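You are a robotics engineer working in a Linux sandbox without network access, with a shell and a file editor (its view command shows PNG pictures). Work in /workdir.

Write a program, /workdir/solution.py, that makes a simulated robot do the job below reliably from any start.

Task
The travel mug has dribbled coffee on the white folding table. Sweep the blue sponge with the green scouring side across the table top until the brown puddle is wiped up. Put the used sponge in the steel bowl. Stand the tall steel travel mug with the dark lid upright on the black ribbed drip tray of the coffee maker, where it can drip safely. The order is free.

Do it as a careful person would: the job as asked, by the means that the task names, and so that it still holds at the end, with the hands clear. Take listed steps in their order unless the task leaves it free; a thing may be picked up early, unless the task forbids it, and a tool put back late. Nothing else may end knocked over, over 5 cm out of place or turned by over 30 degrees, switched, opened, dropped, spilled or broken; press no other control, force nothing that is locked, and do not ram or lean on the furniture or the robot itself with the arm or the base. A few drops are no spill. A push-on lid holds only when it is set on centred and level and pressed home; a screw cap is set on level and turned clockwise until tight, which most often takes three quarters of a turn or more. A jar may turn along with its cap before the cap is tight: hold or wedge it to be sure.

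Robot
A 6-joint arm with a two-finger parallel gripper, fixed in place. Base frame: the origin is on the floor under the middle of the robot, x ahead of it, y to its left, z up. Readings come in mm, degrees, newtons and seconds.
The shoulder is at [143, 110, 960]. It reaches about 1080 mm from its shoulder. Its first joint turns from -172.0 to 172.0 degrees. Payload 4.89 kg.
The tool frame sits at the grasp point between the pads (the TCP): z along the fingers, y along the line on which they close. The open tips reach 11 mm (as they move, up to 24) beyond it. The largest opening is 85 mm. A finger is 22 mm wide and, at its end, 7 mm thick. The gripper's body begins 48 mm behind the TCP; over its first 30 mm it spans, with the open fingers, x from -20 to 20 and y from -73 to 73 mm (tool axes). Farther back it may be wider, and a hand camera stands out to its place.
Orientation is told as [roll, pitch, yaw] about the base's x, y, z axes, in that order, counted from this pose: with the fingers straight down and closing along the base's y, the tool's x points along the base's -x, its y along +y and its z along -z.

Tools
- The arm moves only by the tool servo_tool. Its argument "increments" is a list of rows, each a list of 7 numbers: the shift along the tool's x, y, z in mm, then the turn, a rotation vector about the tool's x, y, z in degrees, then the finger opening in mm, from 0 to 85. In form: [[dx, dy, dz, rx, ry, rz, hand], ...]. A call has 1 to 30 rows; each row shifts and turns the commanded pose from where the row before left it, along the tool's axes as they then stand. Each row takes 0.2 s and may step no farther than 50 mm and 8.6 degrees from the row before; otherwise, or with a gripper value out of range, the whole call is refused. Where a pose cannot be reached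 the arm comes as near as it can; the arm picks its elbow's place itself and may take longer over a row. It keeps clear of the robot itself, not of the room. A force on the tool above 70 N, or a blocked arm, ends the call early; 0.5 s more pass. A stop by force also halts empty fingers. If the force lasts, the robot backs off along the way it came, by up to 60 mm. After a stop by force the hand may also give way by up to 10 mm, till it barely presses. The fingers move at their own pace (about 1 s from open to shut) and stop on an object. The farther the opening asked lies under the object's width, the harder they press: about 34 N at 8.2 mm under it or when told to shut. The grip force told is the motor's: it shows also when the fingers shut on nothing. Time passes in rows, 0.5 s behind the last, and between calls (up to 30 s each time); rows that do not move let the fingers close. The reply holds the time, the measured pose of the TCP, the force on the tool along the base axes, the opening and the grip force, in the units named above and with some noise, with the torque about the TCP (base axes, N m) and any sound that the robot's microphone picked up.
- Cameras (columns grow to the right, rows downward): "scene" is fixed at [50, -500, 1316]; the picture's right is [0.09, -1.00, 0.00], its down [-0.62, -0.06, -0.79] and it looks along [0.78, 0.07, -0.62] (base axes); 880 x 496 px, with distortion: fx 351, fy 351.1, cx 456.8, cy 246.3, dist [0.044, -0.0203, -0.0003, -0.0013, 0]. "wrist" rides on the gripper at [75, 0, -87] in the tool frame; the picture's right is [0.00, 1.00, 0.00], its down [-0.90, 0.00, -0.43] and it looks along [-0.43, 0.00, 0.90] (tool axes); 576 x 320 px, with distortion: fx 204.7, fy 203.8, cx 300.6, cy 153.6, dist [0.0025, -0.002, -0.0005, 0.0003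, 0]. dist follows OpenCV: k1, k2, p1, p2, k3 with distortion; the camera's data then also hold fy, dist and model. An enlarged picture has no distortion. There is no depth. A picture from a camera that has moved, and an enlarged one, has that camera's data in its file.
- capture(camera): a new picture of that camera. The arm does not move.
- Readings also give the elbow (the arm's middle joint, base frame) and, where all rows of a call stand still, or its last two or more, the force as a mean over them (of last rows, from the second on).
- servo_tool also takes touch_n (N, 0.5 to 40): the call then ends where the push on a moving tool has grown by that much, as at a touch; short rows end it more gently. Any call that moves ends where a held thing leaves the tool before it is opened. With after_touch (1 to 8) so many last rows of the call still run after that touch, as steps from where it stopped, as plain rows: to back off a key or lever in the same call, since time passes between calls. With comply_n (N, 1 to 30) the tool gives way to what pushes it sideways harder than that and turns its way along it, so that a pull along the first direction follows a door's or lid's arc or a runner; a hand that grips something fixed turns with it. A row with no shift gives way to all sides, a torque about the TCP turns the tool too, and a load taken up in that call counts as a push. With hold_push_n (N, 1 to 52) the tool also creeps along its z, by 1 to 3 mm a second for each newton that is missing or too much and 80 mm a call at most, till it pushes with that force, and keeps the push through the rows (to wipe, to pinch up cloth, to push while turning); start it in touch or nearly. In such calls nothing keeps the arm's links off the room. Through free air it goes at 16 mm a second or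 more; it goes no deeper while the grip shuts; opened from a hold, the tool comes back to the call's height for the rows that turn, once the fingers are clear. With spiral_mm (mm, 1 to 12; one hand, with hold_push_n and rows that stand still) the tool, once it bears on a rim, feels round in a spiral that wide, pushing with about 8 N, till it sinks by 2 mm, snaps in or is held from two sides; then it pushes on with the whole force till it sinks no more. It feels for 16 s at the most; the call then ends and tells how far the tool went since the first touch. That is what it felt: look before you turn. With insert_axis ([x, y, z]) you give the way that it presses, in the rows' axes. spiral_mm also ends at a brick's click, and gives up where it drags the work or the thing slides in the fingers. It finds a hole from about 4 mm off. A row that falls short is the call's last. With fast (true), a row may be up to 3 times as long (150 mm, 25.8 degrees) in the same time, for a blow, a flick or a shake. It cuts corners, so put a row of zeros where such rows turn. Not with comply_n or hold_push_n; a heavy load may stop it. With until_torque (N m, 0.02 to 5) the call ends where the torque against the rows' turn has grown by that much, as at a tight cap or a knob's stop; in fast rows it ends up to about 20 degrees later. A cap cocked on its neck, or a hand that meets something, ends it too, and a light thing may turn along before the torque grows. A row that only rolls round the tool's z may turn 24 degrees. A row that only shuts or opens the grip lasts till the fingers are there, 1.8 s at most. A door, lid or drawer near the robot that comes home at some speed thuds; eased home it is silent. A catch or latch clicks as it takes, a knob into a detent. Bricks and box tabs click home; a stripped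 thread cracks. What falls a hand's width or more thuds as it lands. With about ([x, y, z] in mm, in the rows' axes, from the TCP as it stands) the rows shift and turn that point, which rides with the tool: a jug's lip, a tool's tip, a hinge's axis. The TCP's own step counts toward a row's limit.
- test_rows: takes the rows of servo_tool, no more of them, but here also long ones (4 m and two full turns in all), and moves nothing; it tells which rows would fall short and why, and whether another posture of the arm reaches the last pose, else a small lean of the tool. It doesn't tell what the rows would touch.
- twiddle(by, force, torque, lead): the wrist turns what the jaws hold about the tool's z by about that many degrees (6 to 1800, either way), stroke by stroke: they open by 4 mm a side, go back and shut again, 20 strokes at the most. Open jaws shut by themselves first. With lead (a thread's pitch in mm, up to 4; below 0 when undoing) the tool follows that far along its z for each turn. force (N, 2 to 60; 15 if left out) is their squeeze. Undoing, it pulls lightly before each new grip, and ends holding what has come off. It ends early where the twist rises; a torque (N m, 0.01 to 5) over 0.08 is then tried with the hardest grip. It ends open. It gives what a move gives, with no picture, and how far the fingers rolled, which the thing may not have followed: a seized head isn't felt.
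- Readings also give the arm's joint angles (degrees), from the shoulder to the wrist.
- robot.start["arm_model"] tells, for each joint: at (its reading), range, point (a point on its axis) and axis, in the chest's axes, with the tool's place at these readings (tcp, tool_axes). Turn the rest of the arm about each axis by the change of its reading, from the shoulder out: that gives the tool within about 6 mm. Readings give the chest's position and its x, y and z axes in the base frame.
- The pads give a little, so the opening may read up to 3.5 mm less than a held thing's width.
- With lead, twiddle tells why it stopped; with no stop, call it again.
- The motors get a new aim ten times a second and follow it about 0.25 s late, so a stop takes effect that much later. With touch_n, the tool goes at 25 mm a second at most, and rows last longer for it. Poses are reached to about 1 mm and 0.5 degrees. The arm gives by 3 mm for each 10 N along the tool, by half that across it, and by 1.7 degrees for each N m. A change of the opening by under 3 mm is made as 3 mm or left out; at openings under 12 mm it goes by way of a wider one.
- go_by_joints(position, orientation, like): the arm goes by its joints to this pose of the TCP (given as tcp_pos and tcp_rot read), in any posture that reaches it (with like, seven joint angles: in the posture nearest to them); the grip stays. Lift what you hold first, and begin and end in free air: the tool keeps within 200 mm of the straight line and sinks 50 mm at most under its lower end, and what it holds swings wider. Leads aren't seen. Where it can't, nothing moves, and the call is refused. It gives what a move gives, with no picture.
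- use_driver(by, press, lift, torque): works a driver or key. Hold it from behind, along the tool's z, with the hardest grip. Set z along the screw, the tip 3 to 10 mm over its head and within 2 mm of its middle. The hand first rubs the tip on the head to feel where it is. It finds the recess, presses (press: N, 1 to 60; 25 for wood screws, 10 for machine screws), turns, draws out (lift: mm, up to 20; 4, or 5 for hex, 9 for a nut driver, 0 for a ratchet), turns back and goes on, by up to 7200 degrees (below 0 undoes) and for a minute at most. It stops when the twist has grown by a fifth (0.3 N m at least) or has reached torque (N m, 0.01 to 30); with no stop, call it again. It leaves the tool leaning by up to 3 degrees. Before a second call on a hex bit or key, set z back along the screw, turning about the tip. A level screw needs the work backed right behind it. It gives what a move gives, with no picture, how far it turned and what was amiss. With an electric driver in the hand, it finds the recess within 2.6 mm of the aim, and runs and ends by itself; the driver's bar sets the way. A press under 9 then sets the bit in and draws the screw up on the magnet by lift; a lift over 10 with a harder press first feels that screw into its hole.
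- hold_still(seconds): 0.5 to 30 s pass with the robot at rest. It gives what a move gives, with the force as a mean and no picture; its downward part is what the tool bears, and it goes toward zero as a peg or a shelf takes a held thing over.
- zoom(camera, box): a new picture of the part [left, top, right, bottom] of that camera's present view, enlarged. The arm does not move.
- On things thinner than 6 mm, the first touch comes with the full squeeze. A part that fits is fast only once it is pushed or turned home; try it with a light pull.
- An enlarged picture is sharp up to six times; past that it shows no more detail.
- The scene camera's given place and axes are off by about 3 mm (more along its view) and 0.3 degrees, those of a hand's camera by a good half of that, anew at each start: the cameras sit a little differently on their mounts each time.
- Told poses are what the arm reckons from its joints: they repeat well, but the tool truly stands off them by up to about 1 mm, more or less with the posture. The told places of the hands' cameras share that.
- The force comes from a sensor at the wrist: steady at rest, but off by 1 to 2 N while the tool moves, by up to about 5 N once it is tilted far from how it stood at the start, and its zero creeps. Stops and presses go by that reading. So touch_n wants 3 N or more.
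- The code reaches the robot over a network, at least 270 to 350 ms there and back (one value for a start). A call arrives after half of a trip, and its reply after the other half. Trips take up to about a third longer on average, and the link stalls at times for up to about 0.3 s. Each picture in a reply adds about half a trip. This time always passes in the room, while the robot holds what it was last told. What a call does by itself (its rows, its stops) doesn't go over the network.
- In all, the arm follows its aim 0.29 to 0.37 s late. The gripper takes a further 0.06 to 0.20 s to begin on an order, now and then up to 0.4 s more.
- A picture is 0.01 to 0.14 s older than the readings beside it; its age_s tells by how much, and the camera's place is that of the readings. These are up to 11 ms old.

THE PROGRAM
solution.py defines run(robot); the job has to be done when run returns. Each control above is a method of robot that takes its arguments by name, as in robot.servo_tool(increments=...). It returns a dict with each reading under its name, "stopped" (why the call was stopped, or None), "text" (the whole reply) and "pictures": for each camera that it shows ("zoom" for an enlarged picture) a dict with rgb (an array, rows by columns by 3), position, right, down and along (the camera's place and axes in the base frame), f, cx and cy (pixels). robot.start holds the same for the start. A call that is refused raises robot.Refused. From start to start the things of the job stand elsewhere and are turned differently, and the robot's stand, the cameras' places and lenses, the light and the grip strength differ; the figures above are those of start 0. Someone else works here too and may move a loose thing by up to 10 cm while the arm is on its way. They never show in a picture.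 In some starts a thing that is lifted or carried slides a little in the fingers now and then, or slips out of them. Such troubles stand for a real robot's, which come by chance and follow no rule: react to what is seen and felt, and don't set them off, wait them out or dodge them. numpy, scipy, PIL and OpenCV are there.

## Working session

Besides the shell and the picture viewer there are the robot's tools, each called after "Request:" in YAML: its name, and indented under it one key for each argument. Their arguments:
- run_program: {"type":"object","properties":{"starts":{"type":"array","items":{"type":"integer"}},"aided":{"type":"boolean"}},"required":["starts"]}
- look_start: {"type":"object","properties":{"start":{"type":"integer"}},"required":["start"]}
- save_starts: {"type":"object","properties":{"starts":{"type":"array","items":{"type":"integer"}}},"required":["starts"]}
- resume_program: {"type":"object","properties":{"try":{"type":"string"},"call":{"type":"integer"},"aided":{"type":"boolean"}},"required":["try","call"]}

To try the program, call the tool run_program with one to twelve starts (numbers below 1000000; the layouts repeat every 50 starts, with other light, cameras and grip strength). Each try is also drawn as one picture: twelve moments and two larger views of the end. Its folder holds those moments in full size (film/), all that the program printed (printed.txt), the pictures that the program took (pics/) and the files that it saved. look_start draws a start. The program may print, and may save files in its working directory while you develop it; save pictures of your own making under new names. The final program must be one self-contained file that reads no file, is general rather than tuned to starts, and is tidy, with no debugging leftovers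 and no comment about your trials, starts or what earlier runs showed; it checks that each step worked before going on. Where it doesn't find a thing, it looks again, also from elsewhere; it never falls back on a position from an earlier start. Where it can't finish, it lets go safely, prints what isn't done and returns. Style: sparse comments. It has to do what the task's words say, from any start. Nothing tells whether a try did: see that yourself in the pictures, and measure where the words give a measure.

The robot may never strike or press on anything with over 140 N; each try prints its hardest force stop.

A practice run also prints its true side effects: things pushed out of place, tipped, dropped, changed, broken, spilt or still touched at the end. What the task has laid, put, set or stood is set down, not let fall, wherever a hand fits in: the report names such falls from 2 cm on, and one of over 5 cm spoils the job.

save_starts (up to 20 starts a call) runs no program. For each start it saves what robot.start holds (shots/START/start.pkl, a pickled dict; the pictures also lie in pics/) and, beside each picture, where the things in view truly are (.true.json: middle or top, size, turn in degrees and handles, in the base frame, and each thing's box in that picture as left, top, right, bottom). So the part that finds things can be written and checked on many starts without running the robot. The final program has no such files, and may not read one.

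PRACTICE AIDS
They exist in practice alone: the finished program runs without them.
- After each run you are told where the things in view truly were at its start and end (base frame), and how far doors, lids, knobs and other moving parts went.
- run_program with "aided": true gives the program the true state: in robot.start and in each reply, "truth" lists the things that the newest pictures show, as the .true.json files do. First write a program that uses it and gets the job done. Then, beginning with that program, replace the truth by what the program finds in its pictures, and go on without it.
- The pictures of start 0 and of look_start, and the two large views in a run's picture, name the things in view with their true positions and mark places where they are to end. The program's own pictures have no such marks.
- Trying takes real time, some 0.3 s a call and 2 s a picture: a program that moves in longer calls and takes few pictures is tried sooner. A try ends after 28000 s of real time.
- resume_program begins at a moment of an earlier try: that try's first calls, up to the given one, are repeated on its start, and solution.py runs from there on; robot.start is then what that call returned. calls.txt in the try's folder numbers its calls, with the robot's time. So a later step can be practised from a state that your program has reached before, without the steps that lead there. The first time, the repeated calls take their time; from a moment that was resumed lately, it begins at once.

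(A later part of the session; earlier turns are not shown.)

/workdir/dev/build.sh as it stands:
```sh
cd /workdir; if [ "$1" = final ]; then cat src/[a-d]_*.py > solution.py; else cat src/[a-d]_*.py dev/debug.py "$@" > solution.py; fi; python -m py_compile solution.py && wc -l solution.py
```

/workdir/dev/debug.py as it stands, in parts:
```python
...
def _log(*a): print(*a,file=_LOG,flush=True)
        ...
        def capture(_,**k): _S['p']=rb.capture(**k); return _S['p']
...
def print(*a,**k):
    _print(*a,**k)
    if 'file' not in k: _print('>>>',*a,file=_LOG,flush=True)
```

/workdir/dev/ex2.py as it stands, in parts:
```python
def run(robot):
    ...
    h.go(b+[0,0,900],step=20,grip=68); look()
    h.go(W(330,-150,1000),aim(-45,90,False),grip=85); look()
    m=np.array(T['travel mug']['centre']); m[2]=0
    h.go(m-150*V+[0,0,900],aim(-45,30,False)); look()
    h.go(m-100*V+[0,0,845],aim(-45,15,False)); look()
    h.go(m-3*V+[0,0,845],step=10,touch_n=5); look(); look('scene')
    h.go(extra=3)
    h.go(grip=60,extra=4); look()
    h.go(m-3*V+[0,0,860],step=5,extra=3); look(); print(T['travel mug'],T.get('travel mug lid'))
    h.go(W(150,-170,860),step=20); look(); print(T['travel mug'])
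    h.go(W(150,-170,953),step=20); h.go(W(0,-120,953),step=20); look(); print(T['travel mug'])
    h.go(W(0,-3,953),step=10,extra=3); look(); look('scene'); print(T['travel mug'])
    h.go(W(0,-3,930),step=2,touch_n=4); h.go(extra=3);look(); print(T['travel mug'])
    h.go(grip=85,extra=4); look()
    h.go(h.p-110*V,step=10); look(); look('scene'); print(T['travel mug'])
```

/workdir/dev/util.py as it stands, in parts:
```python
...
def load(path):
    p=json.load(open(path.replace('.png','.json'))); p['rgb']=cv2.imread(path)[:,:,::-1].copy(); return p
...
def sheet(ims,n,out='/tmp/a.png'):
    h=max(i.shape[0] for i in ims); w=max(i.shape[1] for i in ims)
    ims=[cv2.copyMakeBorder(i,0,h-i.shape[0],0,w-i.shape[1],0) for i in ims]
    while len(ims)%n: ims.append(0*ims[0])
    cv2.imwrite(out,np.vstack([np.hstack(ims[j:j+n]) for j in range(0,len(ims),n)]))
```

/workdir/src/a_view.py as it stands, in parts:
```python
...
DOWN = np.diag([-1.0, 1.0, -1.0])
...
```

```bash
cd /workdir; cut -c1-210 runs/010_start22/log.txt
```

```text
      ## sponge [ 330. -595.  736.] rel [ 113.9 -377.3  370.7] 
      ## steel bowl [ 839. -456.  760.] rel [-395.  -238.3  344.6] 0
      ## travel mug [ 658. -559.  806.] rel [-213.8 -341.4  299.5] 0
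  move survey/travel 1 [ 523.2 -169.6 1089.9] err [ 0.1  0.4 -0.1] q [-38  -7   0 108 110  87 -19] F [ 0.   0.5 -0.7] gap 85.2 0.0 t 1.6  
  look 0 survey [-0.2  0.2 -0.2]
  move survey/travel 1 [ 420.9 -354.8 1089.3] err [-0.4 -1.3 -0.7] q [-65 -12   0 117 127  80 -23] F [-0.4  0.8 -1.1] gap 85.2 0.1 t 4.5  
  look 1 survey [ 0.4  1.  -0.7]
  move survey/travel 1 [ 275.1 -476.7 1090.9] err [ 0.1 -0.4  0.9] q [-84  -6   0 108 117  84 -23] F [-0.1  1.  -0.3] gap 85.2 0.0 t 7.1  
  look 2 survey [ 0.6  1.1 -0.5]
    camera_shift  [-0.6  2.8 -1.8] [0.49] 0.1 s
    find_puddle  ('pts', 2146, array([ 571.3, -291.5,  722.5])) [] 0.0 s
    find_sponge  [array([ 326.8, -589.5,  722.5]), 44.35, [90, 60, 32]] [0.91, 0.91, 0.8] 0.2 s
    find_standing bowl_outline [ 831.5 -451.9  721.1] [0.48, 0.22, 0.23, 0.18] 1.8 s
    find_standing mug_outline [ 654.3 -557.1  726.1] [0.58, 0.23, 0.22, 0.2] 1.6 s
  look 3 surveyZ [0.1 0.1 0. ]
    find_tray  [array([ 393.4, -759.8,  817.3]), -45.27] [0.73] 0.7 s
    roomiest sponge_grasp 12.2 z [ 18. -19. -97.] x 44
  move take_sponge/travel 1 [ 313.8 -578.1  824.8] err [-0.3 -1.6  0.6] q [-82  28   0 111 151  81  55] F [ 0.   0.3 -0.4] gap 85.2 0.1 t 15.7  
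  look 4 take_sponge [2.2 0.4 0. ]
    find_sponge  [array([ 333.6, -591. ,  722.5]), 224.48, [90, 60, 32]] [0.94, 0.94, 0.88] 0.2 s
    roomiest sponge_grasp 7.2 z [ 18. -18. -97.] x 44
  move take_sponge/travel 1 [ 318.6 -578.6  824.2] err [-2.3 -0.6  0. ] q [-82  29   0 110 151  81  55] F [-0.3  0.3 -0.9] gap 76.3 0.0 t 17.8  
  move wipe/take_sponge 1 [ 331.8 -591.7  756.7] err [-1.8 -0.7  0.2] q [-80  38   0 108 159  82  56] F [-0.7  0.4 -0.1] gap 76.3 0.0 t 21.9  
      ## sponge [ 334. -599.  736.] rel [-3.1  1.1 23.4] 
  move take_sponge/set_grip 0 [ 331.2 -591.7  758.3] err  q [-80  38   0 108 159  82  56] F [-1.4  1.4  3.8] gap 44.0 5.6 t 24.2  
      ## sponge [ 303. -623.  736.] rel [-42.4  -2.5  90.8] 
  move wipe/take_sponge 1 [ 318.6 -578.3  824.3] err [-2.3 -0.3  0.1] q [-82  29   0 110 151  81  55] F [ 0.1  0.5 -0.6] gap 41.5 0.1 t 27.3  TROUBLE stopped in row 6: the held thing left the tool; the commande
>>> Trouble: stopped in row 6: the held thing left the tool; the commanded pose is now the measured one
  move run/recover 0 [ 318.6 -578.3  824.3] err  q [-82  29   0 110 151  81  55] F [ 0.3  0.3 -0.5] gap 41.5 0.1 t 28.6  
  move recover/set_grip 0 [ 318.6 -578.3  824.3] err  q [-82  29   0 110 151  81  55] F [ 0.   0.4 -0.5] gap 85.2 0.1 t 31.1  
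  move recover/shift_by 1 [ 298.6 -557.6  930.4] err [ 0.   0.2 -0.1] q [-83  16   0 110 137  81  53] F [-0.2  0.7 -1.4] gap 85.2 0.0 t 33.5  
  move survey/travel 1 [ 523.3 -169.8 1090.2] err [0.2 0.2 0.2] q [-38  -7   0 108 110  87 -19] F [-0.5  0.4 -0.5] gap 85.2 0.0 t 37.6  
  look 5 survey [-0.3  0.4 -0.2]
    find_sponge  None [] 0.0 s
  move survey/travel 1 [ 422.2 -354.8 1090.8] err [ 0.9 -1.3  0.8] q [-65 -12   0 117 127  80 -23] F [-0.6  0.9 -0.8] gap 85.2 0.1 t 40.4  
  look 6 survey [ 0.3  1.  -0.7]
    find_sponge  [array([ 300.3, -617.6,  722.5]), 258.24, [90, 60, 32]] [0.92, 0.92, 0.9] 0.2 s
    roomiest sponge_grasp 9.4 z [ 14.  -3. -99.] x 78
  move take_sponge/travel 1 [ 290.7 -616.5  826.2] err [-0.1 -0.9  0.3] q [-84  33   0  98 134  82  18] F [0.  0.7 0. ] gap 85.2 0.2 t 44.3  
  look 7 take_sponge [2.1 0.7 0. ]
    find_sponge  [array([ 303.7, -618.5,  722.5]), 78.03, [90, 60, 32]] [0.94, 0.94, 0.8] 0.2 s
    roomiest sponge_grasp 14.2 z [ 25.  -5. -97.] x 78
  move take_sponge/travel 1 [ 284.  -615.6  824.3] err [-2.  -0.8  0.1] q [-87  32   0 101 137  76  15] F [-0.1  0.8 -0.5] gap 76.3 0.2 t 46.4  
  move wipe/take_sponge 1 [ 301.2 -619.3  756.5] err [-2.5 -0.8 -0. ] q [-86  40   0 101 145  76  17] F [0.1 0.4 0.5] gap 76.3 0.1 t 50.5  
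      ## sponge [ 307. -624.  736.] rel [-3.2  0.6 22.7] 
  move take_sponge/set_grip 0 [ 301.4 -619.5  757.8] err  q [-86  40   0 101 145  76  17] F [-1.7  0.6  4. ] gap 44.0 6.5 t 52.8  
      ## sponge [ 293. -621.  796.] rel [-3.6  2.1 30. ] 
  move wipe/take_sponge 1 [ 284.2 -615.4  824.4] err [-1.8 -0.6  0.2] q [-87  32   0 101 137  76  15] F [ 0.   0.3 -1.5] gap 43.1 3.3 t 54.9  
    roomiest inspect 158.4 z [   0.    0. -100.] x 60
      ## sponge [ 533. -362.  912.] rel [-2.7  2.  29.6] 
  move inspect/travel 1 [ 532.6 -358.5  941.6] err [-1.2 -2.  -0.9] q [-50  18   0 100 118  90  70] F [-0.4 -0.1 -0.1] gap 43.1 3.3 t 58.7  
  look 8 inspect [ 2.5  0.7 -0.5]
    find_standing bowl_outline [ 839.4 -451.9  723.1] [0.33, 0.21, 0.18, 0.16] 0.2 s
  look 9 inspectZ [ 0.  -0.   0.1]
    find_stains  ('pts', 8910, array([ 581.4, -292.2,  722.5])) [] 0.0 s
    roomiest sweep 91.7 z [   0.    0. -100.] x 60
      ## sponge [ 509. -269.  763.] rel [-3.   2.  29.8] 
  move sweep/travel 1 [ 508.8 -265.3  792.8] err [-2.3 -0.1  1.3] q [-45  24   0 120 143  90  75] F [ 0.1 -0.5  0.1] gap 43.1 3.6 t 62.3  
      ## sponge [ 508. -269.  739.] rel [-3.5  1.1 26.2] 
  move wipe/sweep 1 [ 508.8 -265.4  765.2] err [-2.3 -0.2 15.7] q [-45  27   0 120 148  90  75] F [-0.1  0.4  2.1] gap 43.7 4.7 t 65.6 TOUCH 
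      ## sponge [ 642. -320.  739.] rel [-2.  -0.1 23.8] 
      ## sponge [ 520. -258.  738.] rel [-2.3  3.2 25. ] 
  move wipe/sweep 15 [ 518.2 -254.4  763. ] err [ 0.7 -0.3  0.8] q [-44  28   0 120 148  90  76] F [ 1.8 -0.6  3. ] gap 43.7 5.3 t 75.5  
      ## sponge [ 518. -258.  781.] rel [-3.2  2.4 30.3] 
  move sweep/shift_by 1 [ 517.6 -254.1  811.3] err [ 0.1 -0.  -0.9] q [-44  22   0 119 140  90  76] F [ 0.2  0.2 -0.8] gap 43.1 3.6 t 77.2  
    roomiest inspect 158.4 z [   0.    0. -100.] x 60
      ## sponge [ 534. -360.  911.] rel [-3.   1.8 30.3] 
  move inspect/travel 1 [ 533.9 -356.6  941.3] err [ 0.1 -0.1 -1.2] q [-50  18   0 100 117  90  70] F [-0.1  0.1 -0.8] gap 43.1 3.5 t 79.6  
  look 10 inspect [ 2.1  0.4 -0.4]
    find_standing bowl_outline [ 837.9 -450.5  724.3] [0.33, 0.19, 0.2, 0.14] 0.3 s
  look 11 inspectZ [0.  0.1 0. ]
    find_stains  [] [] 0.0 s
    roomiest bowl_approach 107.7 z [   5.   -7. -100.] x -58
      ## sponge [ 777. -369.  886.] rel [-3.8  1.  29.6] 
      ## sponge [ 784. -369.  885.] rel [-4.4  1.2 29.9] 
  move stow_sponge/travel 1 [ 785.9 -369.8  915.2] err [-2.  -0.1 -0.1] q [ -36   46    0   59  110   92 -158] F [-0.4  0.2 -0.2] gap 42.8 3.6 t 89.1  
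  look 12 bowl_stays [ 1.4 -2.4  0.3]
    find_standing bowl_outline [ 843.5 -463.7  721.8] [0.29, 0.18, 0.1, 0.12] 0.4 s
    roomiest bowl_approach 106.3 z [   5.   -7. -100.] x -59
      ## sponge [ 837. -456.  843.] rel [-4.   1.  29.8] 
  move stow_sponge/travel 1 [ 838.7 -456.7  873. ] err [-1.7  1.7  0.5] q [ -38   65    0   30  100   92 -160] F [ 0.1  0.5 -0.4] gap 42.8 3.8 t 92.0  
  look 13 bowl_stays [ 1.5 -2.  -0.4]
    find_standing bowl_outline [ 840.7 -459.2  721.7] [0.5, 0.15, 0.13, 0.13] 0.4 s
    roomiest bowl_approach 105.8 z [   5.   -7. -100.] x -59
      ## sponge [ 838. -458.  763.] rel [-4.1  0.6 29.9] 
  move run/stow_sponge 2 [ 839.4 -459.   793.1] err [-1.7  1.   0.3] q [ -38   68    0   35  108   92 -160] F [0.  0.3 0. ] gap 43.1 3.8 t 95.5  
      ## sponge [ 839. -458.  752.] rel [-4.2  0.3 26. ] 
  move run/stow_sponge 1 [ 840.4 -459.5  778.3] err [-2.5  3.5 25.4] q [ -38   70    0   35  109   92 -160] F [0.1 0.7 1.5] gap 43.1 4.3 t 97.8 TOUCH 
      ## sponge [ 841. -456.  756.] rel [-4.6 -2.5 21.7] 
  move stow_sponge/set_grip 0 [ 840.3 -459.6  778. ] err  q [ -38   70    0   35  109   92 -160] F [-0.2  0.8 -0.2] gap 85.2 0.0 t 100.1  
  move run/stow_sponge 2 [ 790.9 -378.1  912. ] err [-0.3  0.  -0.7] q [ -36   48    0   57  110   92 -158] F [ 0.5  0.5 -0.4] gap 85.2 0.1 t 103.2  
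  look 14 stow_sponge [ 1.4 -1.9 -0.2]
    find_standing bowl_outline [ 843.4 -462.8  721.2] [0.43, 0.13, 0.14, 0.15] 0.3 s
  move posture/travel 1 [ 404.5 -338.  1090.7] err [-1.5  2.7  0.7] q [-60  -3   0 101  98  90 -15] F [ 0.4  0.2 -0.3] gap 85.2 0.1 t 109.4  
  move sight_tray/travel 1 [ 323.5 -604.2  951.8] err [ 0.1 -0.3 -0.7] q [-89  20   0 103   4 -60 -16] F [-0.9  1.9 -2.5] gap 85.2 0.1 t 116.2  
  look 15 sight_trayZ [ 0.8 -0.4  1. ]
    find_tray  [array([ 396.5, -762.7,  821.3]), -44.87] [0.74] 0.5 s
    roomiest mug_approach 79.9 z [ 71. -71.  -0.] x 0
  move take_mug/travel 1 [ 546.1 -449.5  954.3] err [-1.9  1.8 -0.8] q [-59  19   0 104   8 -77  -6] F [-1.   0.9 -2.6] gap 85.2 0.1 t 119.8  
  look 16 mug_stays [ 0.6 -1.   0.6]
    find_standing mug_outline [ 659.6 -560.1  728.1] [0.53, 0.19, 0.12, 0.12] 0.4 s
    roomiest mug_approach 77.7 z [ 71. -71.  -0.] x 0
  move take_mug/travel 1 [ 602.5 -503.6  846.6] err [-0.4  0.1 -0.5] q [-57  41   0 108  58 -78   0] F [-0.5  1.5 -2.6] gap 85.2 0.1 t 122.6  
  look 17 mug_stays [ 0.5 -0.5  0.2]
    find_standing mug_outline [ 658.5 -559.6  727.8] [0.51, 0.15, 0.19, 0.19] 0.5 s
    roomiest mug_approach 78.3 z [ 71. -71.  -0.] x 0
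  move stand_mug/take_mug 2 [ 658.6 -558.4  846.9] err [0.1 1.2 0.1] q [-56  47   0  93  51 -79   0] F [-0.2  1.7 -2.9] gap 85.2 0.1 t 128.1  
  look 18 mug_stays [ 0.3 -0.4  0.5]
    find_standing mug_outline [ 658.2 -559.6  727.5] [0.53, 0.21, 0.17, 0.14] 0.7 s
  move take_mug/set_grip 0 [ 658.5 -558.5  847.3] err  q [-56  47   0  93  51 -79   0] F [-0.9  1.3 -1.9] gap 70.4 20.8 t 131.4  
      ## travel mug [ 658. -558.  820.] rel [-41.5   0.1  -0.6] 0
  move take_mug/shift_by 1 [ 658.5 -558.2  861.5] err [-0.4  0.6  0.1] q [-56  46   0  94  49 -79   0] F [ 0.   1.4 -5.9] gap 70.4 20.6 t 133.1  
      ## travel mug [ 315. -624.  801.] rel [-59.1  -1.2  18. ] 1
  move stand_mug/travel 3 [ 301.1 -612.   860. ] err [ 0.4 -1.2 -1.5] q [-98  35   0 117  63 -36   0] F [-0.5  1.6 -2.9] gap 66.0 20.4 t 139.7  
      ## travel mug [ 315. -624.  899.] rel [-59.4  -1.5  18.4] 1
  move run/stand_mug 1 [ 300.6 -612.1  958.3] err [-0.1 -1.3 -1. ] q [-99  23   0 116  49 -36   0] F [-0.4  1.  -5.7] gap 66.0 20.8 t 141.8  
  look 19 mug_in_hand [ 0.1 -0.5  0.4]
    find_standing mug_outline None [0.09, 0.11] 0.2 s
      ## travel mug [ 670. -572.  807.] rel [-59.1  -0.4  18.2] 1
  move put_back/travel 2 [ 657.2 -558.9  866.1] err [-1.3  0.7 -0.7] q [-56  45   0  94  49 -79  -1] F [-2.   1.2 -2.1] gap 66.0 20.3 t 148.7  
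  move mug_in_hand/put_back 1 [ 657.  -558.6  865.9] err [-1.5  1.  24.1] q [-56  45   0  94  49 -79   0] F [-1.9  0.9 -2.2] gap 66.0 20.9 t 150.0 TOUCH 
  move put_back/set_grip 0 [ 657.1 -558.5  865.6] err  q [-56  45   0  94  48 -79   0] F [-0.2  1.5 -3.7] gap 85.2 0.0 t 152.1  
  move put_back/shift_by 1 [ 580.  -481.1  866.3] err [ 1.  -0.1  0.4] q [-58  36   0 114  60 -76   0] F [-0.1  1.1 -3.3] gap 85.2 0.0 t 154.4  
>>> Trouble: the mug sits askew in the fingers
  move run/recover 0 [ 580.1 -481.1  866.3] err  q [-58  36   0 114  60 -76   0] F [-0.4  1.4 -3.4] gap 85.2 0.0 t 155.8  
  move recover/set_grip 0 [ 580.1 -481.1  866.3] err  q [-58  36   0 114  60 -76   0] F [-0.4  1.  -3. ] gap 85.2 0.1 t 157.5  
  move recover/shift_by 1 [ 502.4 -403.8  866.4] err [ 1.3 -0.5  0.5] q [-63  28   0 132  70 -72   0] F [ 0.   0.8 -2.7] gap 85.2 0.0 t 159.8  
  move sight_tray/travel 1 [ 325.6 -608.5  951.4] err [ 0.1 -1.2 -1.1] q [-89  21   0 102   3 -59 -16] F [-0.9  1.9 -3.4] gap 85.2 0.0 t 162.5  
  look 20 sight_trayZ [ 0.8 -0.4  0.6]
    find_tray  [array([ 395.9, -762.2,  821.8]), -45.14] [0.74] 0.7 s
    roomiest mug_approach 78.3 z [ 71. -71.  -0.] x 0
  move take_mug/travel 1 [ 552.6 -452.1  955.3] err [ 0.2  1.2 -1.2] q [-59  20   0 103   7 -78  -6] F [-0.8  1.4 -2.6] gap 85.2 0.1 t 166.2  
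  look 21 mug_stays [ 0.4 -1.1  0.8]
    find_standing mug_outline None [0.19, 0.19, 0.13, 0.15] 0.5 s
  move survey/travel 1 [ 521.9 -169.5 1089.3] err [-1.2  0.5 -0.7] q [-50 -10   0 111 -25 -64 -18] F [-0.3  0.5 -1.7] gap 85.2 0.1 t 170.0  
  look 22 survey [ 0.7 -1.1  0.9]
    find_standing mug_outline None [0.25, 0.19, 0.19, 0.2] 0.8 s
  move survey/travel 1 [ 419.8 -352.8 1088.8] err [-1.5  0.7 -1.2] q [-77 -13   0 121  -4 -55 -13] F [-0.2  1.8 -2.6] gap 85.2 0.0 t 173.6  
  look 23 survey [ 0.8 -0.5  0.8]
    find_standing mug_outline None [0.17, 0.2, 0.15, 0.14] 1.7 s
  move survey/travel 1 [ 274.9 -475.7 1090.3] err [-0.1  0.6  0.3] q [-96  -7   0 112 -16 -58 -18] F [-0.6  1.3 -2.7] gap 85.2 0.1 t 177.9  
  look 24 survey [ 0.5 -0.7  0.6]
    find_standing mug_outline None [0.2, 0.15, 0.14, 0.16] 3.0 s
  move survey/travel 1 [ 367.8 -408.1 1089.2] err [-0.2  0.6 -0.8] q [-80  -3   0 104 -32 -65 -21] F [-1.1  1.  -2.1] gap 85.2 0.1 t 183.2  
  look 25 survey [ 1.2 -1.2  0.7]
    find_standing mug_outline None [0.21, 0.19, 0.2, 0.17] 2.3 s
  move survey/travel 1 [ 483.8 -256.3 1090.4] err [-1.8  1.9  0.4] q [-66 -17   0 128   8 -53  -8] F [-0.1  1.  -2.3] gap 85.2 0.0 t 188.1  
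  look 26 survey [ 0.7 -0.7  0.4]
    find_standing mug_outline None [0.18, 0.15, 0.15, 0.19] 2.4 s
  move survey/travel 1 [ 253.1 -426.2 1089.8] err [157.6 115.4  -0.2] q [-106  -17    0  122  -14  -45  -20] F [-0.3  1.4 -3.1] gap 85.2 0.1 t 193.6  TROUBLE the arm fell short of a pose
>>> Trouble: the arm fell short of a pose
  move run/recover 0 [ 253.5 -425.8 1089.8] err  q [-106  -17    0  123  -14  -45  -20] F [-0.3  1.3 -3. ] gap 85.2 0.1 t 194.9  
  move recover/set_grip 0 [ 253.5 -425.8 1089.8] err  q [-106  -17    0  123  -14  -45  -20] F [-0.1  1.7 -3. ] gap 85.2 0.1 t 196.6  
  move sight_tray/travel 1 [ 324.9 -606.8  952.8] err [-0.6 -0.4  0.3] q [-89  21   0 103   4 -60 -16] F [-1.   2.  -2.8] gap 85.2 0.0 t 198.9  
  look 27 sight_trayZ [ 0.8 -0.9  0.6]
    find_tray  [array([ 396.8, -761.5,  821.5]), -44.99] [0.74] 0.7 s
  move survey/travel 1 [ 521.9 -169.2 1090.1] err [-1.2  0.8  0.1] q [-50 -10   0 111 -25 -64 -18] F [ 0.   0.6 -1.6] gap 85.2 0.0 t 203.8  
  look 28 survey [ 1.  -1.   0.7]
    find_standing mug_outline None [0.25, 0.19, 0.2, 0.18] 0.8 s
  move survey/travel 1 [ 420.2 -352.2 1089.6] err [-1.1  1.3 -0.4] q [-77 -13   0 121  -4 -55 -13] F [ 0.3  1.9 -2.6] gap 85.2 0.0 t 207.5  
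  look 29 survey [ 0.6 -0.9  0.4]
    find_standing mug_outline None [0.17, 0.17, 0.16, 0.16] 1.6 s
  move survey/travel 1 [ 274.  -476.4 1089.8] err [-1.  -0.1 -0.2] q [-96  -7   0 112 -16 -58 -18] F [-1.1  1.8 -2.6] gap 85.2 0.1 t 211.8  
  look 30 survey [ 0.8 -0.3  0.5]
    find_standing mug_outline None [0.15, 0.17, 0.14, 0.1] 2.4 s
  move survey/travel 1 [ 368.1 -407.8 1089.5] err [ 0.1  0.9 -0.5] q [-80  -3   0 104 -32 -65 -21] F [-0.6  1.6 -2.4] gap 85.2 0.1 t 216.3  
  look 31 survey [ 0.9 -1.3  0.8]
    find_standing mug_outline None [0.22, 0.2, 0.21, 0.17] 1.9 s
  move survey/travel 1 [ 485.  -257.9 1089.4] err [-0.6  0.3 -0.6] q [-65 -17   0 128   8 -54  -7] F [-0.5  0.4 -2.5] gap 85.2 0.2 t 220.8  
  look 32 survey [ 0.6 -0.9  0.3]
    find_standing mug_outline None [0.18, 0.15, 0.15, 0.18] 1.7 s
  move survey/travel 1 [ 250.9 -427.5 1089.6] err [155.4 114.1  -0.4] q [-106  -17    0  123  -13  -45  -19] F [-1.1  1.8 -3.3] gap 85.2 0.0 t 225.6  TROUBLE the arm fell short of a pose
>>> Trouble: the arm fell short of a pose
  move run/recover 0 [ 251.4 -427.2 1089.6] err  q [-106  -17    0  123  -13  -46  -19] F [-0.7  1.7 -3.2] gap 85.2 0.0 t 226.9  
  move recover/set_grip 0 [ 251.3 -427.2 1089.6] err  q [-106  -17    0  123  -13  -46  -19] F [-0.8  2.1 -3.3] gap 85.2 0.1 t 228.6  
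  move sight_tray/travel 1 [ 325.4 -606.7  952.7] err [-0.6 -0.7  0.2] q [-89  21   0 103   4 -60 -16] F [-1.   1.9 -3. ] gap 85.2 0.1 t 230.9  
  look 33 sight_trayZ [ 0.7 -0.5  0.8]
    find_tray  [array([ 396.2, -760.9,  822.5]), -44.87] [0.74] 0.8 s
  move survey/travel 1 [ 521.4 -168.3 1089. ] err [-1.7  1.7 -1. ] q [-49 -10   0 112 -24 -64 -18] F [-0.4  0.5 -1.4] gap 85.2 0.0 t 235.9  
  look 34 survey [ 0.8 -1.1  0.6]
    find_standing mug_outline None [0.26, 0.21, 0.18, 0.19] 0.8 s
  move survey/travel 1 [ 421.2 -353.7 1089.5] err [-0.1 -0.2 -0.5] q [-77 -13   0 120  -5 -55 -13] F [ 0.   1.2 -2.9] gap 85.2 0.1 t 239.6  
  look 35 survey [ 0.6 -0.7  0.8]
    find_standing mug_outline None [0.17, 0.18, 0.13, 0.16] 1.5 s
  move survey/travel 1 [ 274.6 -475.8 1088.1] err [-0.4  0.5 -1.9] q [-96  -7   0 112 -16 -58 -18] F [-0.7  2.  -3.2] gap 85.2 0.0 t 243.7  
  look 36 survey [ 0.6 -0.4  1. ]
    find_standing mug_outline None [0.18, 0.15, 0.13, 0.15] 2.3 s
  move survey/travel 1 [ 368.2 -407.9 1089. ] err [ 0.2  0.8 -1. ] q [-80  -3   0 104 -32 -66 -21] F [-0.7  1.1 -2. ] gap 85.2 0.1 t 248.3  
  look 37 survey [ 0.9 -1.4  1. ]
    find_standing mug_outline None [0.22, 0.19, 0.17, 0.17] 2.6 s
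  move survey/travel 1 [ 484.3 -257.  1089. ] err [-1.3  1.2 -1. ] q [-65 -17   0 128   8 -53  -8] F [-0.2  0.5 -2. ] gap 85.2 0.0 t 253.5  
  look 38 survey [ 0.3 -0.6  0.6]
    find_standing mug_outline None [0.17, 0.15, 0.23, 0.18] 2.4 s
  move survey/travel 1 [ 253.9 -426.2 1088.4] err [158.4 115.4  -1.6] q [-106  -17    0  123  -12  -45  -19] F [-0.2  1.5 -3.7] gap 85.2 0.0 t 258.9  TROUBLE the arm fell short of a pose
>>> Trouble: the arm fell short of a pose
  move run/recover 0 [ 253.9 -426.1 1088.4] err  q [-106  -17    0  123  -12  -46  -19] F [-0.2  1.7 -3.6] gap 85.2 0.2 t 260.3  
  move recover/set_grip 0 [ 253.9 -426.1 1088.4] err  q [-106  -17    0  123  -12  -46  -19] F [-0.5  1.7 -3.8] gap 85.2 0.1 t 262.0  
  move sight_tray/travel 1 [ 325.2 -605.1  951.9] err [ 0.   0.4 -0.6] q [-89  21   0 103   4 -59 -16] F [-0.6  1.8 -2.7] gap 85.2 0.0 t 264.3  
  look 39 sight_trayZ [ 0.4 -0.7  0.8]
    find_tray  [array([ 395.7, -761.7,  822.2]), -45.1] [0.74] 0.7 s
  move survey/travel 1 [ 521.8 -168.1 1089. ] err [-1.3  1.9 -1. ] q [-49 -10   0 112 -24 -64 -18] F [-0.5 -0.1 -2. ] gap 85.2 0.0 t 269.3  
  look 40 survey [ 1.2 -1.3  0.7]
    find_standing mug_outline None [0.25, 0.2, 0.2, 0.18] 0.8 s
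  move survey/travel 1 [ 420.1 -352.7 1089.4] err [-1.2  0.8 -0.6] q [-77 -13   0 121  -4 -54 -13] F [ 0.   1.5 -2.7] gap 85.2 0.1 t 272.9  
  look 41 survey [ 0.8 -0.4  0.5]
    find_standing mug_outline None [0.17, 0.19, 0.14, 0.15] 1.6 s
  move survey/travel 1 [ 274.8 -476.  1090.1] err [-0.2  0.3  0.1] q [-96  -7   0 112 -16 -59 -18] F [-0.4  1.5 -3.2] gap 85.2 0.0 t 277.1  
  look 42 survey [ 0.6 -0.5  0.8]
    find_standing mug_outline None [0.15, 0.19, 0.14, 0.09] 2.3 s
  move survey/travel 1 [ 367.6 -407.6 1089.5] err [-0.4  1.1 -0.5] q [-80  -4   0 104 -32 -65 -21] F [-0.9  0.5 -2.5] gap 85.2 0.1 t 281.7  
  look 43 survey [ 0.8 -1.2  0.7]
    find_standing mug_outline None [0.22, 0.19, 0.21, 0.17] 2.5 s
  move survey/travel 1 [ 483.9 -257.2 1089.4] err [-1.7  1.  -0.6] q [-66 -17   0 128   8 -53  -8] F [-0.4  0.6 -2.8] gap 85.2 0.1 t 286.8  
  look 44 survey [ 0.2 -0.7  0.6]
    find_standing mug_outline None [0.18, 0.17, 0.15, 0.18] 2.3 s
  move survey/travel 1 [ 253.1 -425.3 1088.2] err [157.6 116.3  -1.8] q [-106  -17    0  123  -13  -45  -19] F [-0.6  1.7 -2.9] gap 85.2 0.0 t 292.1  TROUBLE the arm fell short of a pose
>>> Trouble: the arm fell short of a pose
>>> Not done: the mug is not on the drip tray
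```

```bash
cd /workdir; python - <<'E'
import sys; sys.path.insert(0,'dev')
from util import *
ims=[]
for n in (4,7,18,19,21,23):
    f=glob.glob(f'runs/010_start22/v_{n:02d}*')[0]; p,T=pickle.load(open(f,'rb'))[:2]
    im=p['rgb'][:,:,::-1].copy(); cv2.putText(im,f.split('/')[-1],(5,18),0,0.5,(255,0,255),1); ims.append(im)
    print(n,T.get('travel mug lid'),T['travel mug'])
import os
fs=sorted(glob.glob('runs/010_start22/film/*')); print([f.split('/')[-1] for f in fs])
ims+=[cv2.resize(cv2.imread(f),(576,360))[20:340] for f in (fs[5],fs[6],fs[11])]
sheet(ims,3)
E
```

```text
4 {'name': 'travel mug lid', 'centre': [658.0, -559.0, 874.0], 'size': [77.0, 77.0, 30.0], 'yaw': 135.0, 'tilt': 0, 'foot_top_z': [859.0, 889.0]} {'name': 'travel mug', 'centre': [658.0, -559.0, 806.0], 'size': [86.0, 84.0, 160.0], 'yaw': 135.0, 'tilt': 0, 'foot_top_z': [726.0, 886.0]}
7 {'name': 'travel mug lid', 'centre': [658.0, -559.0, 874.0], 'size': [77.0, 77.0, 30.0], 'yaw': 135.0, 'tilt': 0, 'foot_top_z': [859.0, 889.0]} {'name': 'travel mug', 'centre': [658.0, -559.0, 806.0], 'size': [86.0, 84.0, 160.0], 'yaw': 135.0, 'tilt': 0, 'foot_top_z': [726.0, 886.0]}
18 {'name': 'travel mug lid', 'centre': [658.0, -559.0, 874.0], 'size': [77.0, 77.0, 30.0], 'yaw': 135.0, 'tilt': 0, 'foot_top_z': [859.0, 889.0]} {'name': 'travel mug', 'centre': [658.0, -559.0, 806.0], 'size': [86.0, 84.0, 160.0], 'yaw': 135.0, 'tilt': 0, 'foot_top_z': [726.0, 886.0]}
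19 {'name': 'travel mug lid', 'centre': [317.0, -628.0, 984.0], 'size': [77.0, 77.0, 30.0], 'yaw': 144.0, 'tilt': 14, 'foot_top_z': [958.0, 1009.0]} {'name': 'travel mug', 'centre': [315.0, -624.0, 899.0], 'size': [86.0, 84.0, 160.0], 'yaw': 136.0, 'tilt': 1, 'foot_top_z': [818.0, 980.0]}
21 {'name': 'travel mug lid', 'centre': [672.0, -573.0, 891.0], 'size': [77.0, 77.0, 30.0], 'yaw': 144.0, 'tilt': 14, 'foot_top_z': [866.0, 916.0]} {'name': 'travel mug', 'centre': [670.0, -571.0, 806.0], 'size': [86.0, 84.0, 160.0], 'yaw': 136.0, 'tilt': 0, 'foot_top_z': [726.0, 886.0]}
23 {'name': 'travel mug lid', 'centre': [672.0, -573.0, 891.0], 'size': [77.0, 77.0, 30.0], 'yaw': 144.0, 'tilt': 14, 'foot_top_z': [866.0, 916.0]} {'name': 'travel mug', 'centre': [670.0, -571.0, 806.0], 'size': [86.0, 84.0, 160.0], 'yaw': 136.0, 'tilt': 0, 'foot_top_z': [726.0, 886.0]}
['00_0s.png', '01_22s.png', '02_40s.png', '03_59s.png', '04_80s.png', '05_103s.png', '06_123s.png', '07_149s.png', '08_178s.png', '09_212s.png', '10_254s.png', '11_292s.png']
```

View /tmp/a.png

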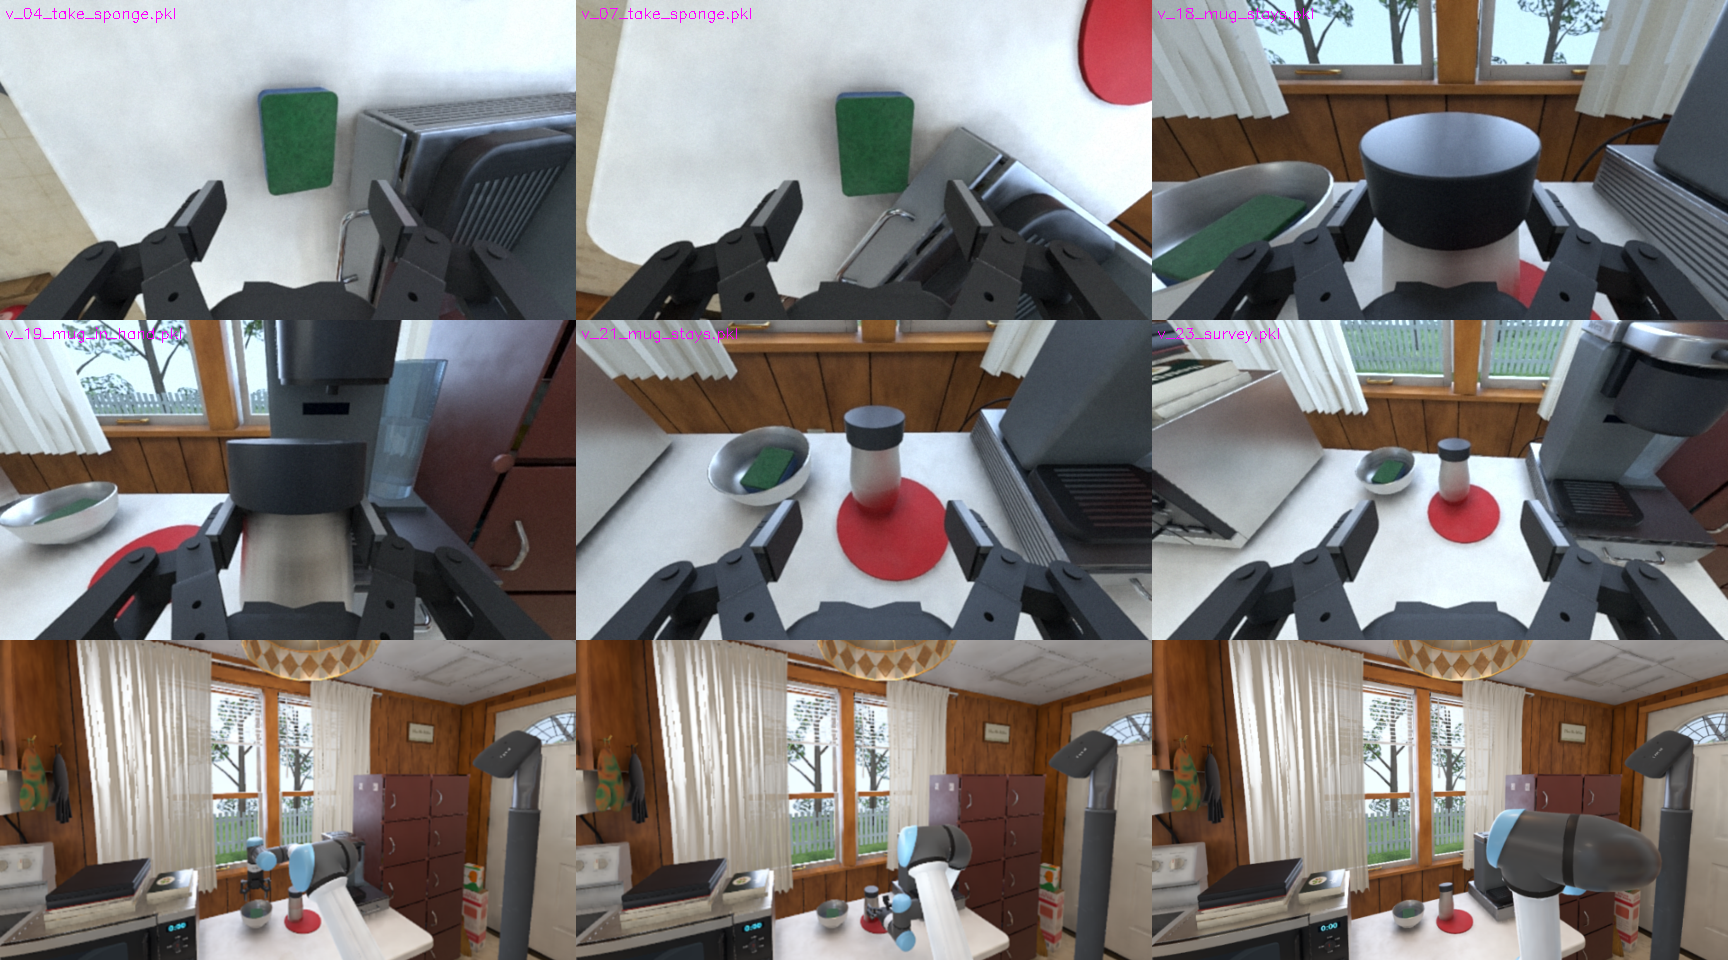

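```bash
cd /workdir; awk '$2>120 && $2<145' runs/010_start22/calls.txt | tr '\n' ';'; cat > dev/probe.py <<'E'

def run(robot):
    r=robot.start
    st=_pk.load(open('/workdir/shots/22/start.pkl','rb')) if False else None
    R=Rotation.from_euler("xyz", r["tcp_rot"], degrees=True).as_matrix() @ DOWN
    d=R.T@(np.array([-0.88,0.47,0]))*20
    for i in range(22):
        if i==6: d=R.T@(np.array([-0.93,-0.37,0]))*20
        r=robot.servo_tool(increments=[[*map(float,d),0,0,0,55]])
        T={t['name']:t for t in r['truth']}; p=np.array(r['tcp_pos'])
        _log(r['time_s'],p,r['wrist_force'],r['finger_gap'],r['gripper_force'],[(R.T@(T[k]['centre']-p),T[k]['tilt']) for k in('travel mug','travel mug lid') if k in T],r['stopped'],r['text'][-60:] if 'sound' in r['text'] else '')
        if i==16: break
E
sh dev/build.sh dev/probe.py
```

```text
54 122.6 s servo_tool;55 122.9 s capture;56 128.1 s servo_tool;57 128.4 s capture;58 131.4 s servo_tool;59 133.1 s servo_tool;60 139.7 s servo_tool;61 141.8 s servo_tool;62 142.1 s capture;953 solution.py
```

Request:
resume_program:
  try: "010_start22"
  call: 59
  aided: true

```text
start 22: the program ran to its end; ended at 152 s after 17 calls; force stops 0; side effects: travel mug/cap came off; travel mug is still touched; travel mug/cap is still touched; picture: runs/011_start22/film.png
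truly, at the start (base frame, mm): sponge middle [330.0, -595.0, 736.0]; steel bowl middle [839.0, -456.0, 760.0], turned 138.0 degrees; travel mug middle [658.0, -559.0, 806.0], turned 135.0 degrees; coffee maker drip tray top [393.0, -760.0, 820.0], turned -135.0 degrees
truly, at the end (base frame, mm): sponge middle [841.0, -456.0, 756.0]; steel bowl middle [839.0, -456.0, 760.0], turned 138.0 degrees; travel mug middle [348.0, -586.0, 804.0], turned 135.0 degrees; travel mug lid middle [347.0, -585.0, 887.0], turned 135.0 degrees; coffee pod middle [344.0, -745.0, 750.0], turned 172.0 degrees; coffee pod middle [293.0, -795.0, 750.0], turned -151.0 degrees; pod drawer middle [378.0, -831.0, 735.0], slid to 0.0 (shut 0.0, open 240.0); pod coffee maker middle [398.0, -842.0, 971.0], turned -135.0 degrees; coffee pod middle [243.0, -846.0, 750.0], turned -114.0 degrees; silicone trivet middle [615.0, -559.0, 723.0], turned 135.0 degrees; pod drawer stand middle [407.0, -859.0, 759.0], turned -135.0 degrees; coffee maker lid middle [391.0, -758.0, 1128.0], turned to -0.0 degrees (shut 0.0, open 80.0); coffee maker water tank middle [378.0, -948.0, 932.0], turned -135.0 degrees
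truly, parts that move: microwave time dial turns from 0 (shut) to 270 (open) degrees: 0 at the start, 0 to 0 on the way, 0 at the end; coffee maker lid turns from 0 (shut) to 80 (open) degrees: -0 at the start, -0 to -0 on the way, -0 at the end; pod drawer slides from 0 (shut) to 240 (open) mm: 0 at the start, 0 to 0 on the way, 0 at the end; microwave start key slides from 0 (shut) to 2 (open) mm: -0 at the start, -0 to -0 on the way, -0 at the end; microwave stop key slides from 0 (shut) to 2 (open) mm: -0 at the start, -0 to -0 on the way, -0 at the end
```

```bash
cd /workdir; cut -c1-200 runs/011*/log.txt
```

```text
134.2 [ 640.9 -549.   861.3] [0.3, 1.2, -5.4] 70.4 1.4 [(array([-41.3,  -0.2,  -0. ]), 0), (array([26.7, -0.7, -0.6]), 0)] None 
135.4 [ 623.6 -539.8  861.2] [-0.6, 1.0, -5.4] 70.1 20.9 [(array([-42.2,  -0.2,   0.3]), 0), (array([25.8, -0.8, -0.2]), 0)] None 
136.5 [ 605.5 -530.9  860.9] [-0.3, 1.2, -5.1] 70.1 20.6 [(array([-41.9,  -0.4,   0.3]), 0), (array([26.1, -0.9, -0.2]), 0)] None 
137.6 [ 587.9 -520.6  860.8] [0.1, 1.2, -5.6] 70.1 20.2 [(array([-41.8,   0.1,   0.2]), 0), (array([26.2, -0.4, -0.3]), 0)] None 
138.7 [ 570.3 -512.   860.4] [0.5, 0.6, -5.7] 70.1 20.9 [(array([-41.4,   0.1,  -0.3]), 0), (array([26.6,  0.3, -0.1]), 0)] None 
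139.8 [ 552.9 -502.1  860.7] [-0.2, 0.7, -5.6] 70.1 21.5 [(array([-41.7,  -0.2,  -0.1]), 0), (array([26.3, -0.1,  0.1]), 0)] None 
140.9 [ 533.5 -509.8  860.9] [0.1, 1.1, -5.4] 70.1 20.5 [(array([-41.9,  -0.3,   0.4]), 0), (array([26.1, -0.1, -0.9]), 0)] None 
142.1 [ 515.2 -517.4  861. ] [-0.1, 1.5, -5.6] 70.1 20.6 [(array([-42. ,  -0.2,  -0.5]), 0), (array([26. , -0.1, -0.4]), 0)] None 
143.2 [ 496.1 -524.4  860.8] [-0.2, 1.4, -5.8] 70.1 21.0 [(array([-41.8,  -0.3,  -0.5]), 0), (array([26.2, -0.1, -0.3]), 0)] None 
144.3 [ 478.  -532.5  861.2] [0.2, 1.4, -5.9] 67.3 20.1 [(array([-52.2,  -0.5,   0.9]), 1), (array([25.8,  0.4, -1. ]), 0)] None 
145.4 [ 459.3 -539.8  860.9] [-0.1, 1.4, -5.4] 67.3 21.2 [(array([-51.9,  -0.5,   0.5]), 1), (array([26.1,  0.4, -0. ]), 0)] None 
146.5 [ 440.8 -546.5  860.4] [-0.4, 1.0, -5.5] 67.3 20.7 [(array([-51.4,  -0.6,   1.1]), 2), (array([26.6,  1. , -0.1]), 0)] None 
147.7 [ 422.4 -554.7  860.3] [-0.2, 1.2, -5.0] 67.3 21.0 [(array([-51.3,   0.4,   1.2]), 2), (array([26.7,  0.6, -0. ]), 0)] None 
148.8 [ 403.5 -562.2  860.5] [-0.3, 1.8, -5.2] 66.0 20.7 [(array([-57.5,  -0.6,   1.5]), 2), (array([26.5,  0.3, -0.4]), 0)] None 
149.9 [ 384.4 -569.6  861.1] [-0.2, 1.0, -5.7] 66.0 20.4 [(array([-57.1,  -0.3,   2. ]), 2), (array([25.9, -0.1, -0.6]), 0)] None 
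151.0 [ 366.5 -576.2  860.8] [-0.1, 1.2, -5.8] 66.0 20.9 [(array([-56.8,   0.1,   2.2]), 2), (array([26.2,  0.3, -0.4]), 0)] None 
152.1 [ 347.3 -584.5  860.7] [0.4, 1.5, -5.5] 66.0 21.8 [(array([-56.7,   0.4,   1.4]), 2), (array([26.3,  0.6,  0.2]), 0)] None 
```

```bash
cd /workdir; cat > dev/probe.py <<'E'

def run(robot):
    r=robot.start
    r=robot.hold_still(seconds=0.5); _log({k:v for k,v in r.items() if k not in('truth','text','pictures')})
    R=Rotation.from_euler("xyz", r["tcp_rot"], degrees=True).as_matrix() @ DOWN
    def go(d,g,n=1,**k):
        r=robot.servo_tool(increments=[[*map(float,R.T@np.array(d)/n),0,0,0,g]]*n,**k)
        T={t['name']:t for t in r['truth']}; p=np.array(r['tcp_pos'])
        _log(r['time_s'],p,r['wrist_force'],r['moment'],r['finger_gap'],r['gripper_force'],[(R.T@(T[k]['centre']-p),T[k]['tilt']) for k in('travel mug','travel mug lid') if k in T],r['stopped'])
    for rows in ([[0,0,-20,0,0,0,85]],[[0,0,-20,0,0,0,85],[200,-500,-300,0,0,0,85]],[[0,0,900,0,0,0,85]]):
        t=robot.test_rows(increments=rows); _log({k:v for k,v in t.items() if k not in('truth',)})
    go([0,0,-32],85,8,touch_n=4)
    r=robot.capture(camera='wrist'); cv2.imwrite('a.png',r['pictures']['wrist']['rgb'][:,:,::-1])
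    go([0,0,0],55,4)
    go([0,0,40],55,4)
    for i in range(9):
        go(np.array([-0.88,0.47,0] if i<3 else [-0.93,-0.37,0])*40,55,2)
    for i in range(3): go([0,0,35],55,2)
    for i in range(6): go(np.array([.7,.7,0])*80*(-1)**i,55,4)
    r=robot.capture(camera='wrist'); cv2.imwrite('b.png',r['pictures']['wrist']['rgb'][:,:,::-1])
E
sh dev/build.sh dev/probe.py
```

```text
961 solution.py
```

Request:
resume_program:
  try: "010_start22"
  call: 56
  aided: true

```text
start 22: the program ran to its end; ended at 164 s after 27 calls; force stops 0; side effects: travel mug/cap is still touched; picture: runs/012_start22/film.png
truly, at the start (base frame, mm): sponge middle [330.0, -595.0, 736.0]; steel bowl middle [839.0, -456.0, 760.0], turned 138.0 degrees; travel mug middle [658.0, -559.0, 806.0], turned 135.0 degrees; coffee maker drip tray top [393.0, -760.0, 820.0], turned -135.0 degrees
truly, at the end (base frame, mm): sponge middle [841.0, -456.0, 756.0]; steel bowl middle [839.0, -456.0, 760.0], turned 138.0 degrees; travel mug middle [330.0, -593.0, 911.0], turned 135.0 degrees; travel mug lid middle [331.0, -592.0, 979.0], turned 135.0 degrees; coffee maker lid middle [391.0, -758.0, 1128.0], turned to -0.0 degrees (shut 0.0, open 80.0); coffee pod middle [344.0, -745.0, 750.0], turned 172.0 degrees; pod coffee maker middle [398.0, -842.0, 971.0], turned -135.0 degrees; pod drawer middle [378.0, -831.0, 735.0], slid to 0.0 (shut 0.0, open 240.0); pod drawer stand middle [407.0, -859.0, 759.0], turned -135.0 degrees; coffee maker water tank middle [378.0, -948.0, 932.0], turned -135.0 degrees; silicone trivet middle [615.0, -559.0, 723.0], turned 135.0 degrees
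truly, parts that move: microwave time dial turns from 0 (shut) to 270 (open) degrees: 0 at the start, 0 to 0 on the way, 0 at the end; coffee maker lid turns from 0 (shut) to 80 (open) degrees: -0 at the start, -0 to -0 on the way, -0 at the end; pod drawer slides from 0 (shut) to 240 (open) mm: 0 at the start, 0 to 0 on the way, 0 at the end; microwave start key slides from 0 (shut) to 2 (open) mm: -0 at the start, -0 to -0 on the way, -0 at the end; microwave stop key slides from 0 (shut) to 2 (open) mm: -0 at the start, -0 to -0 on the way, -0 at the end
```

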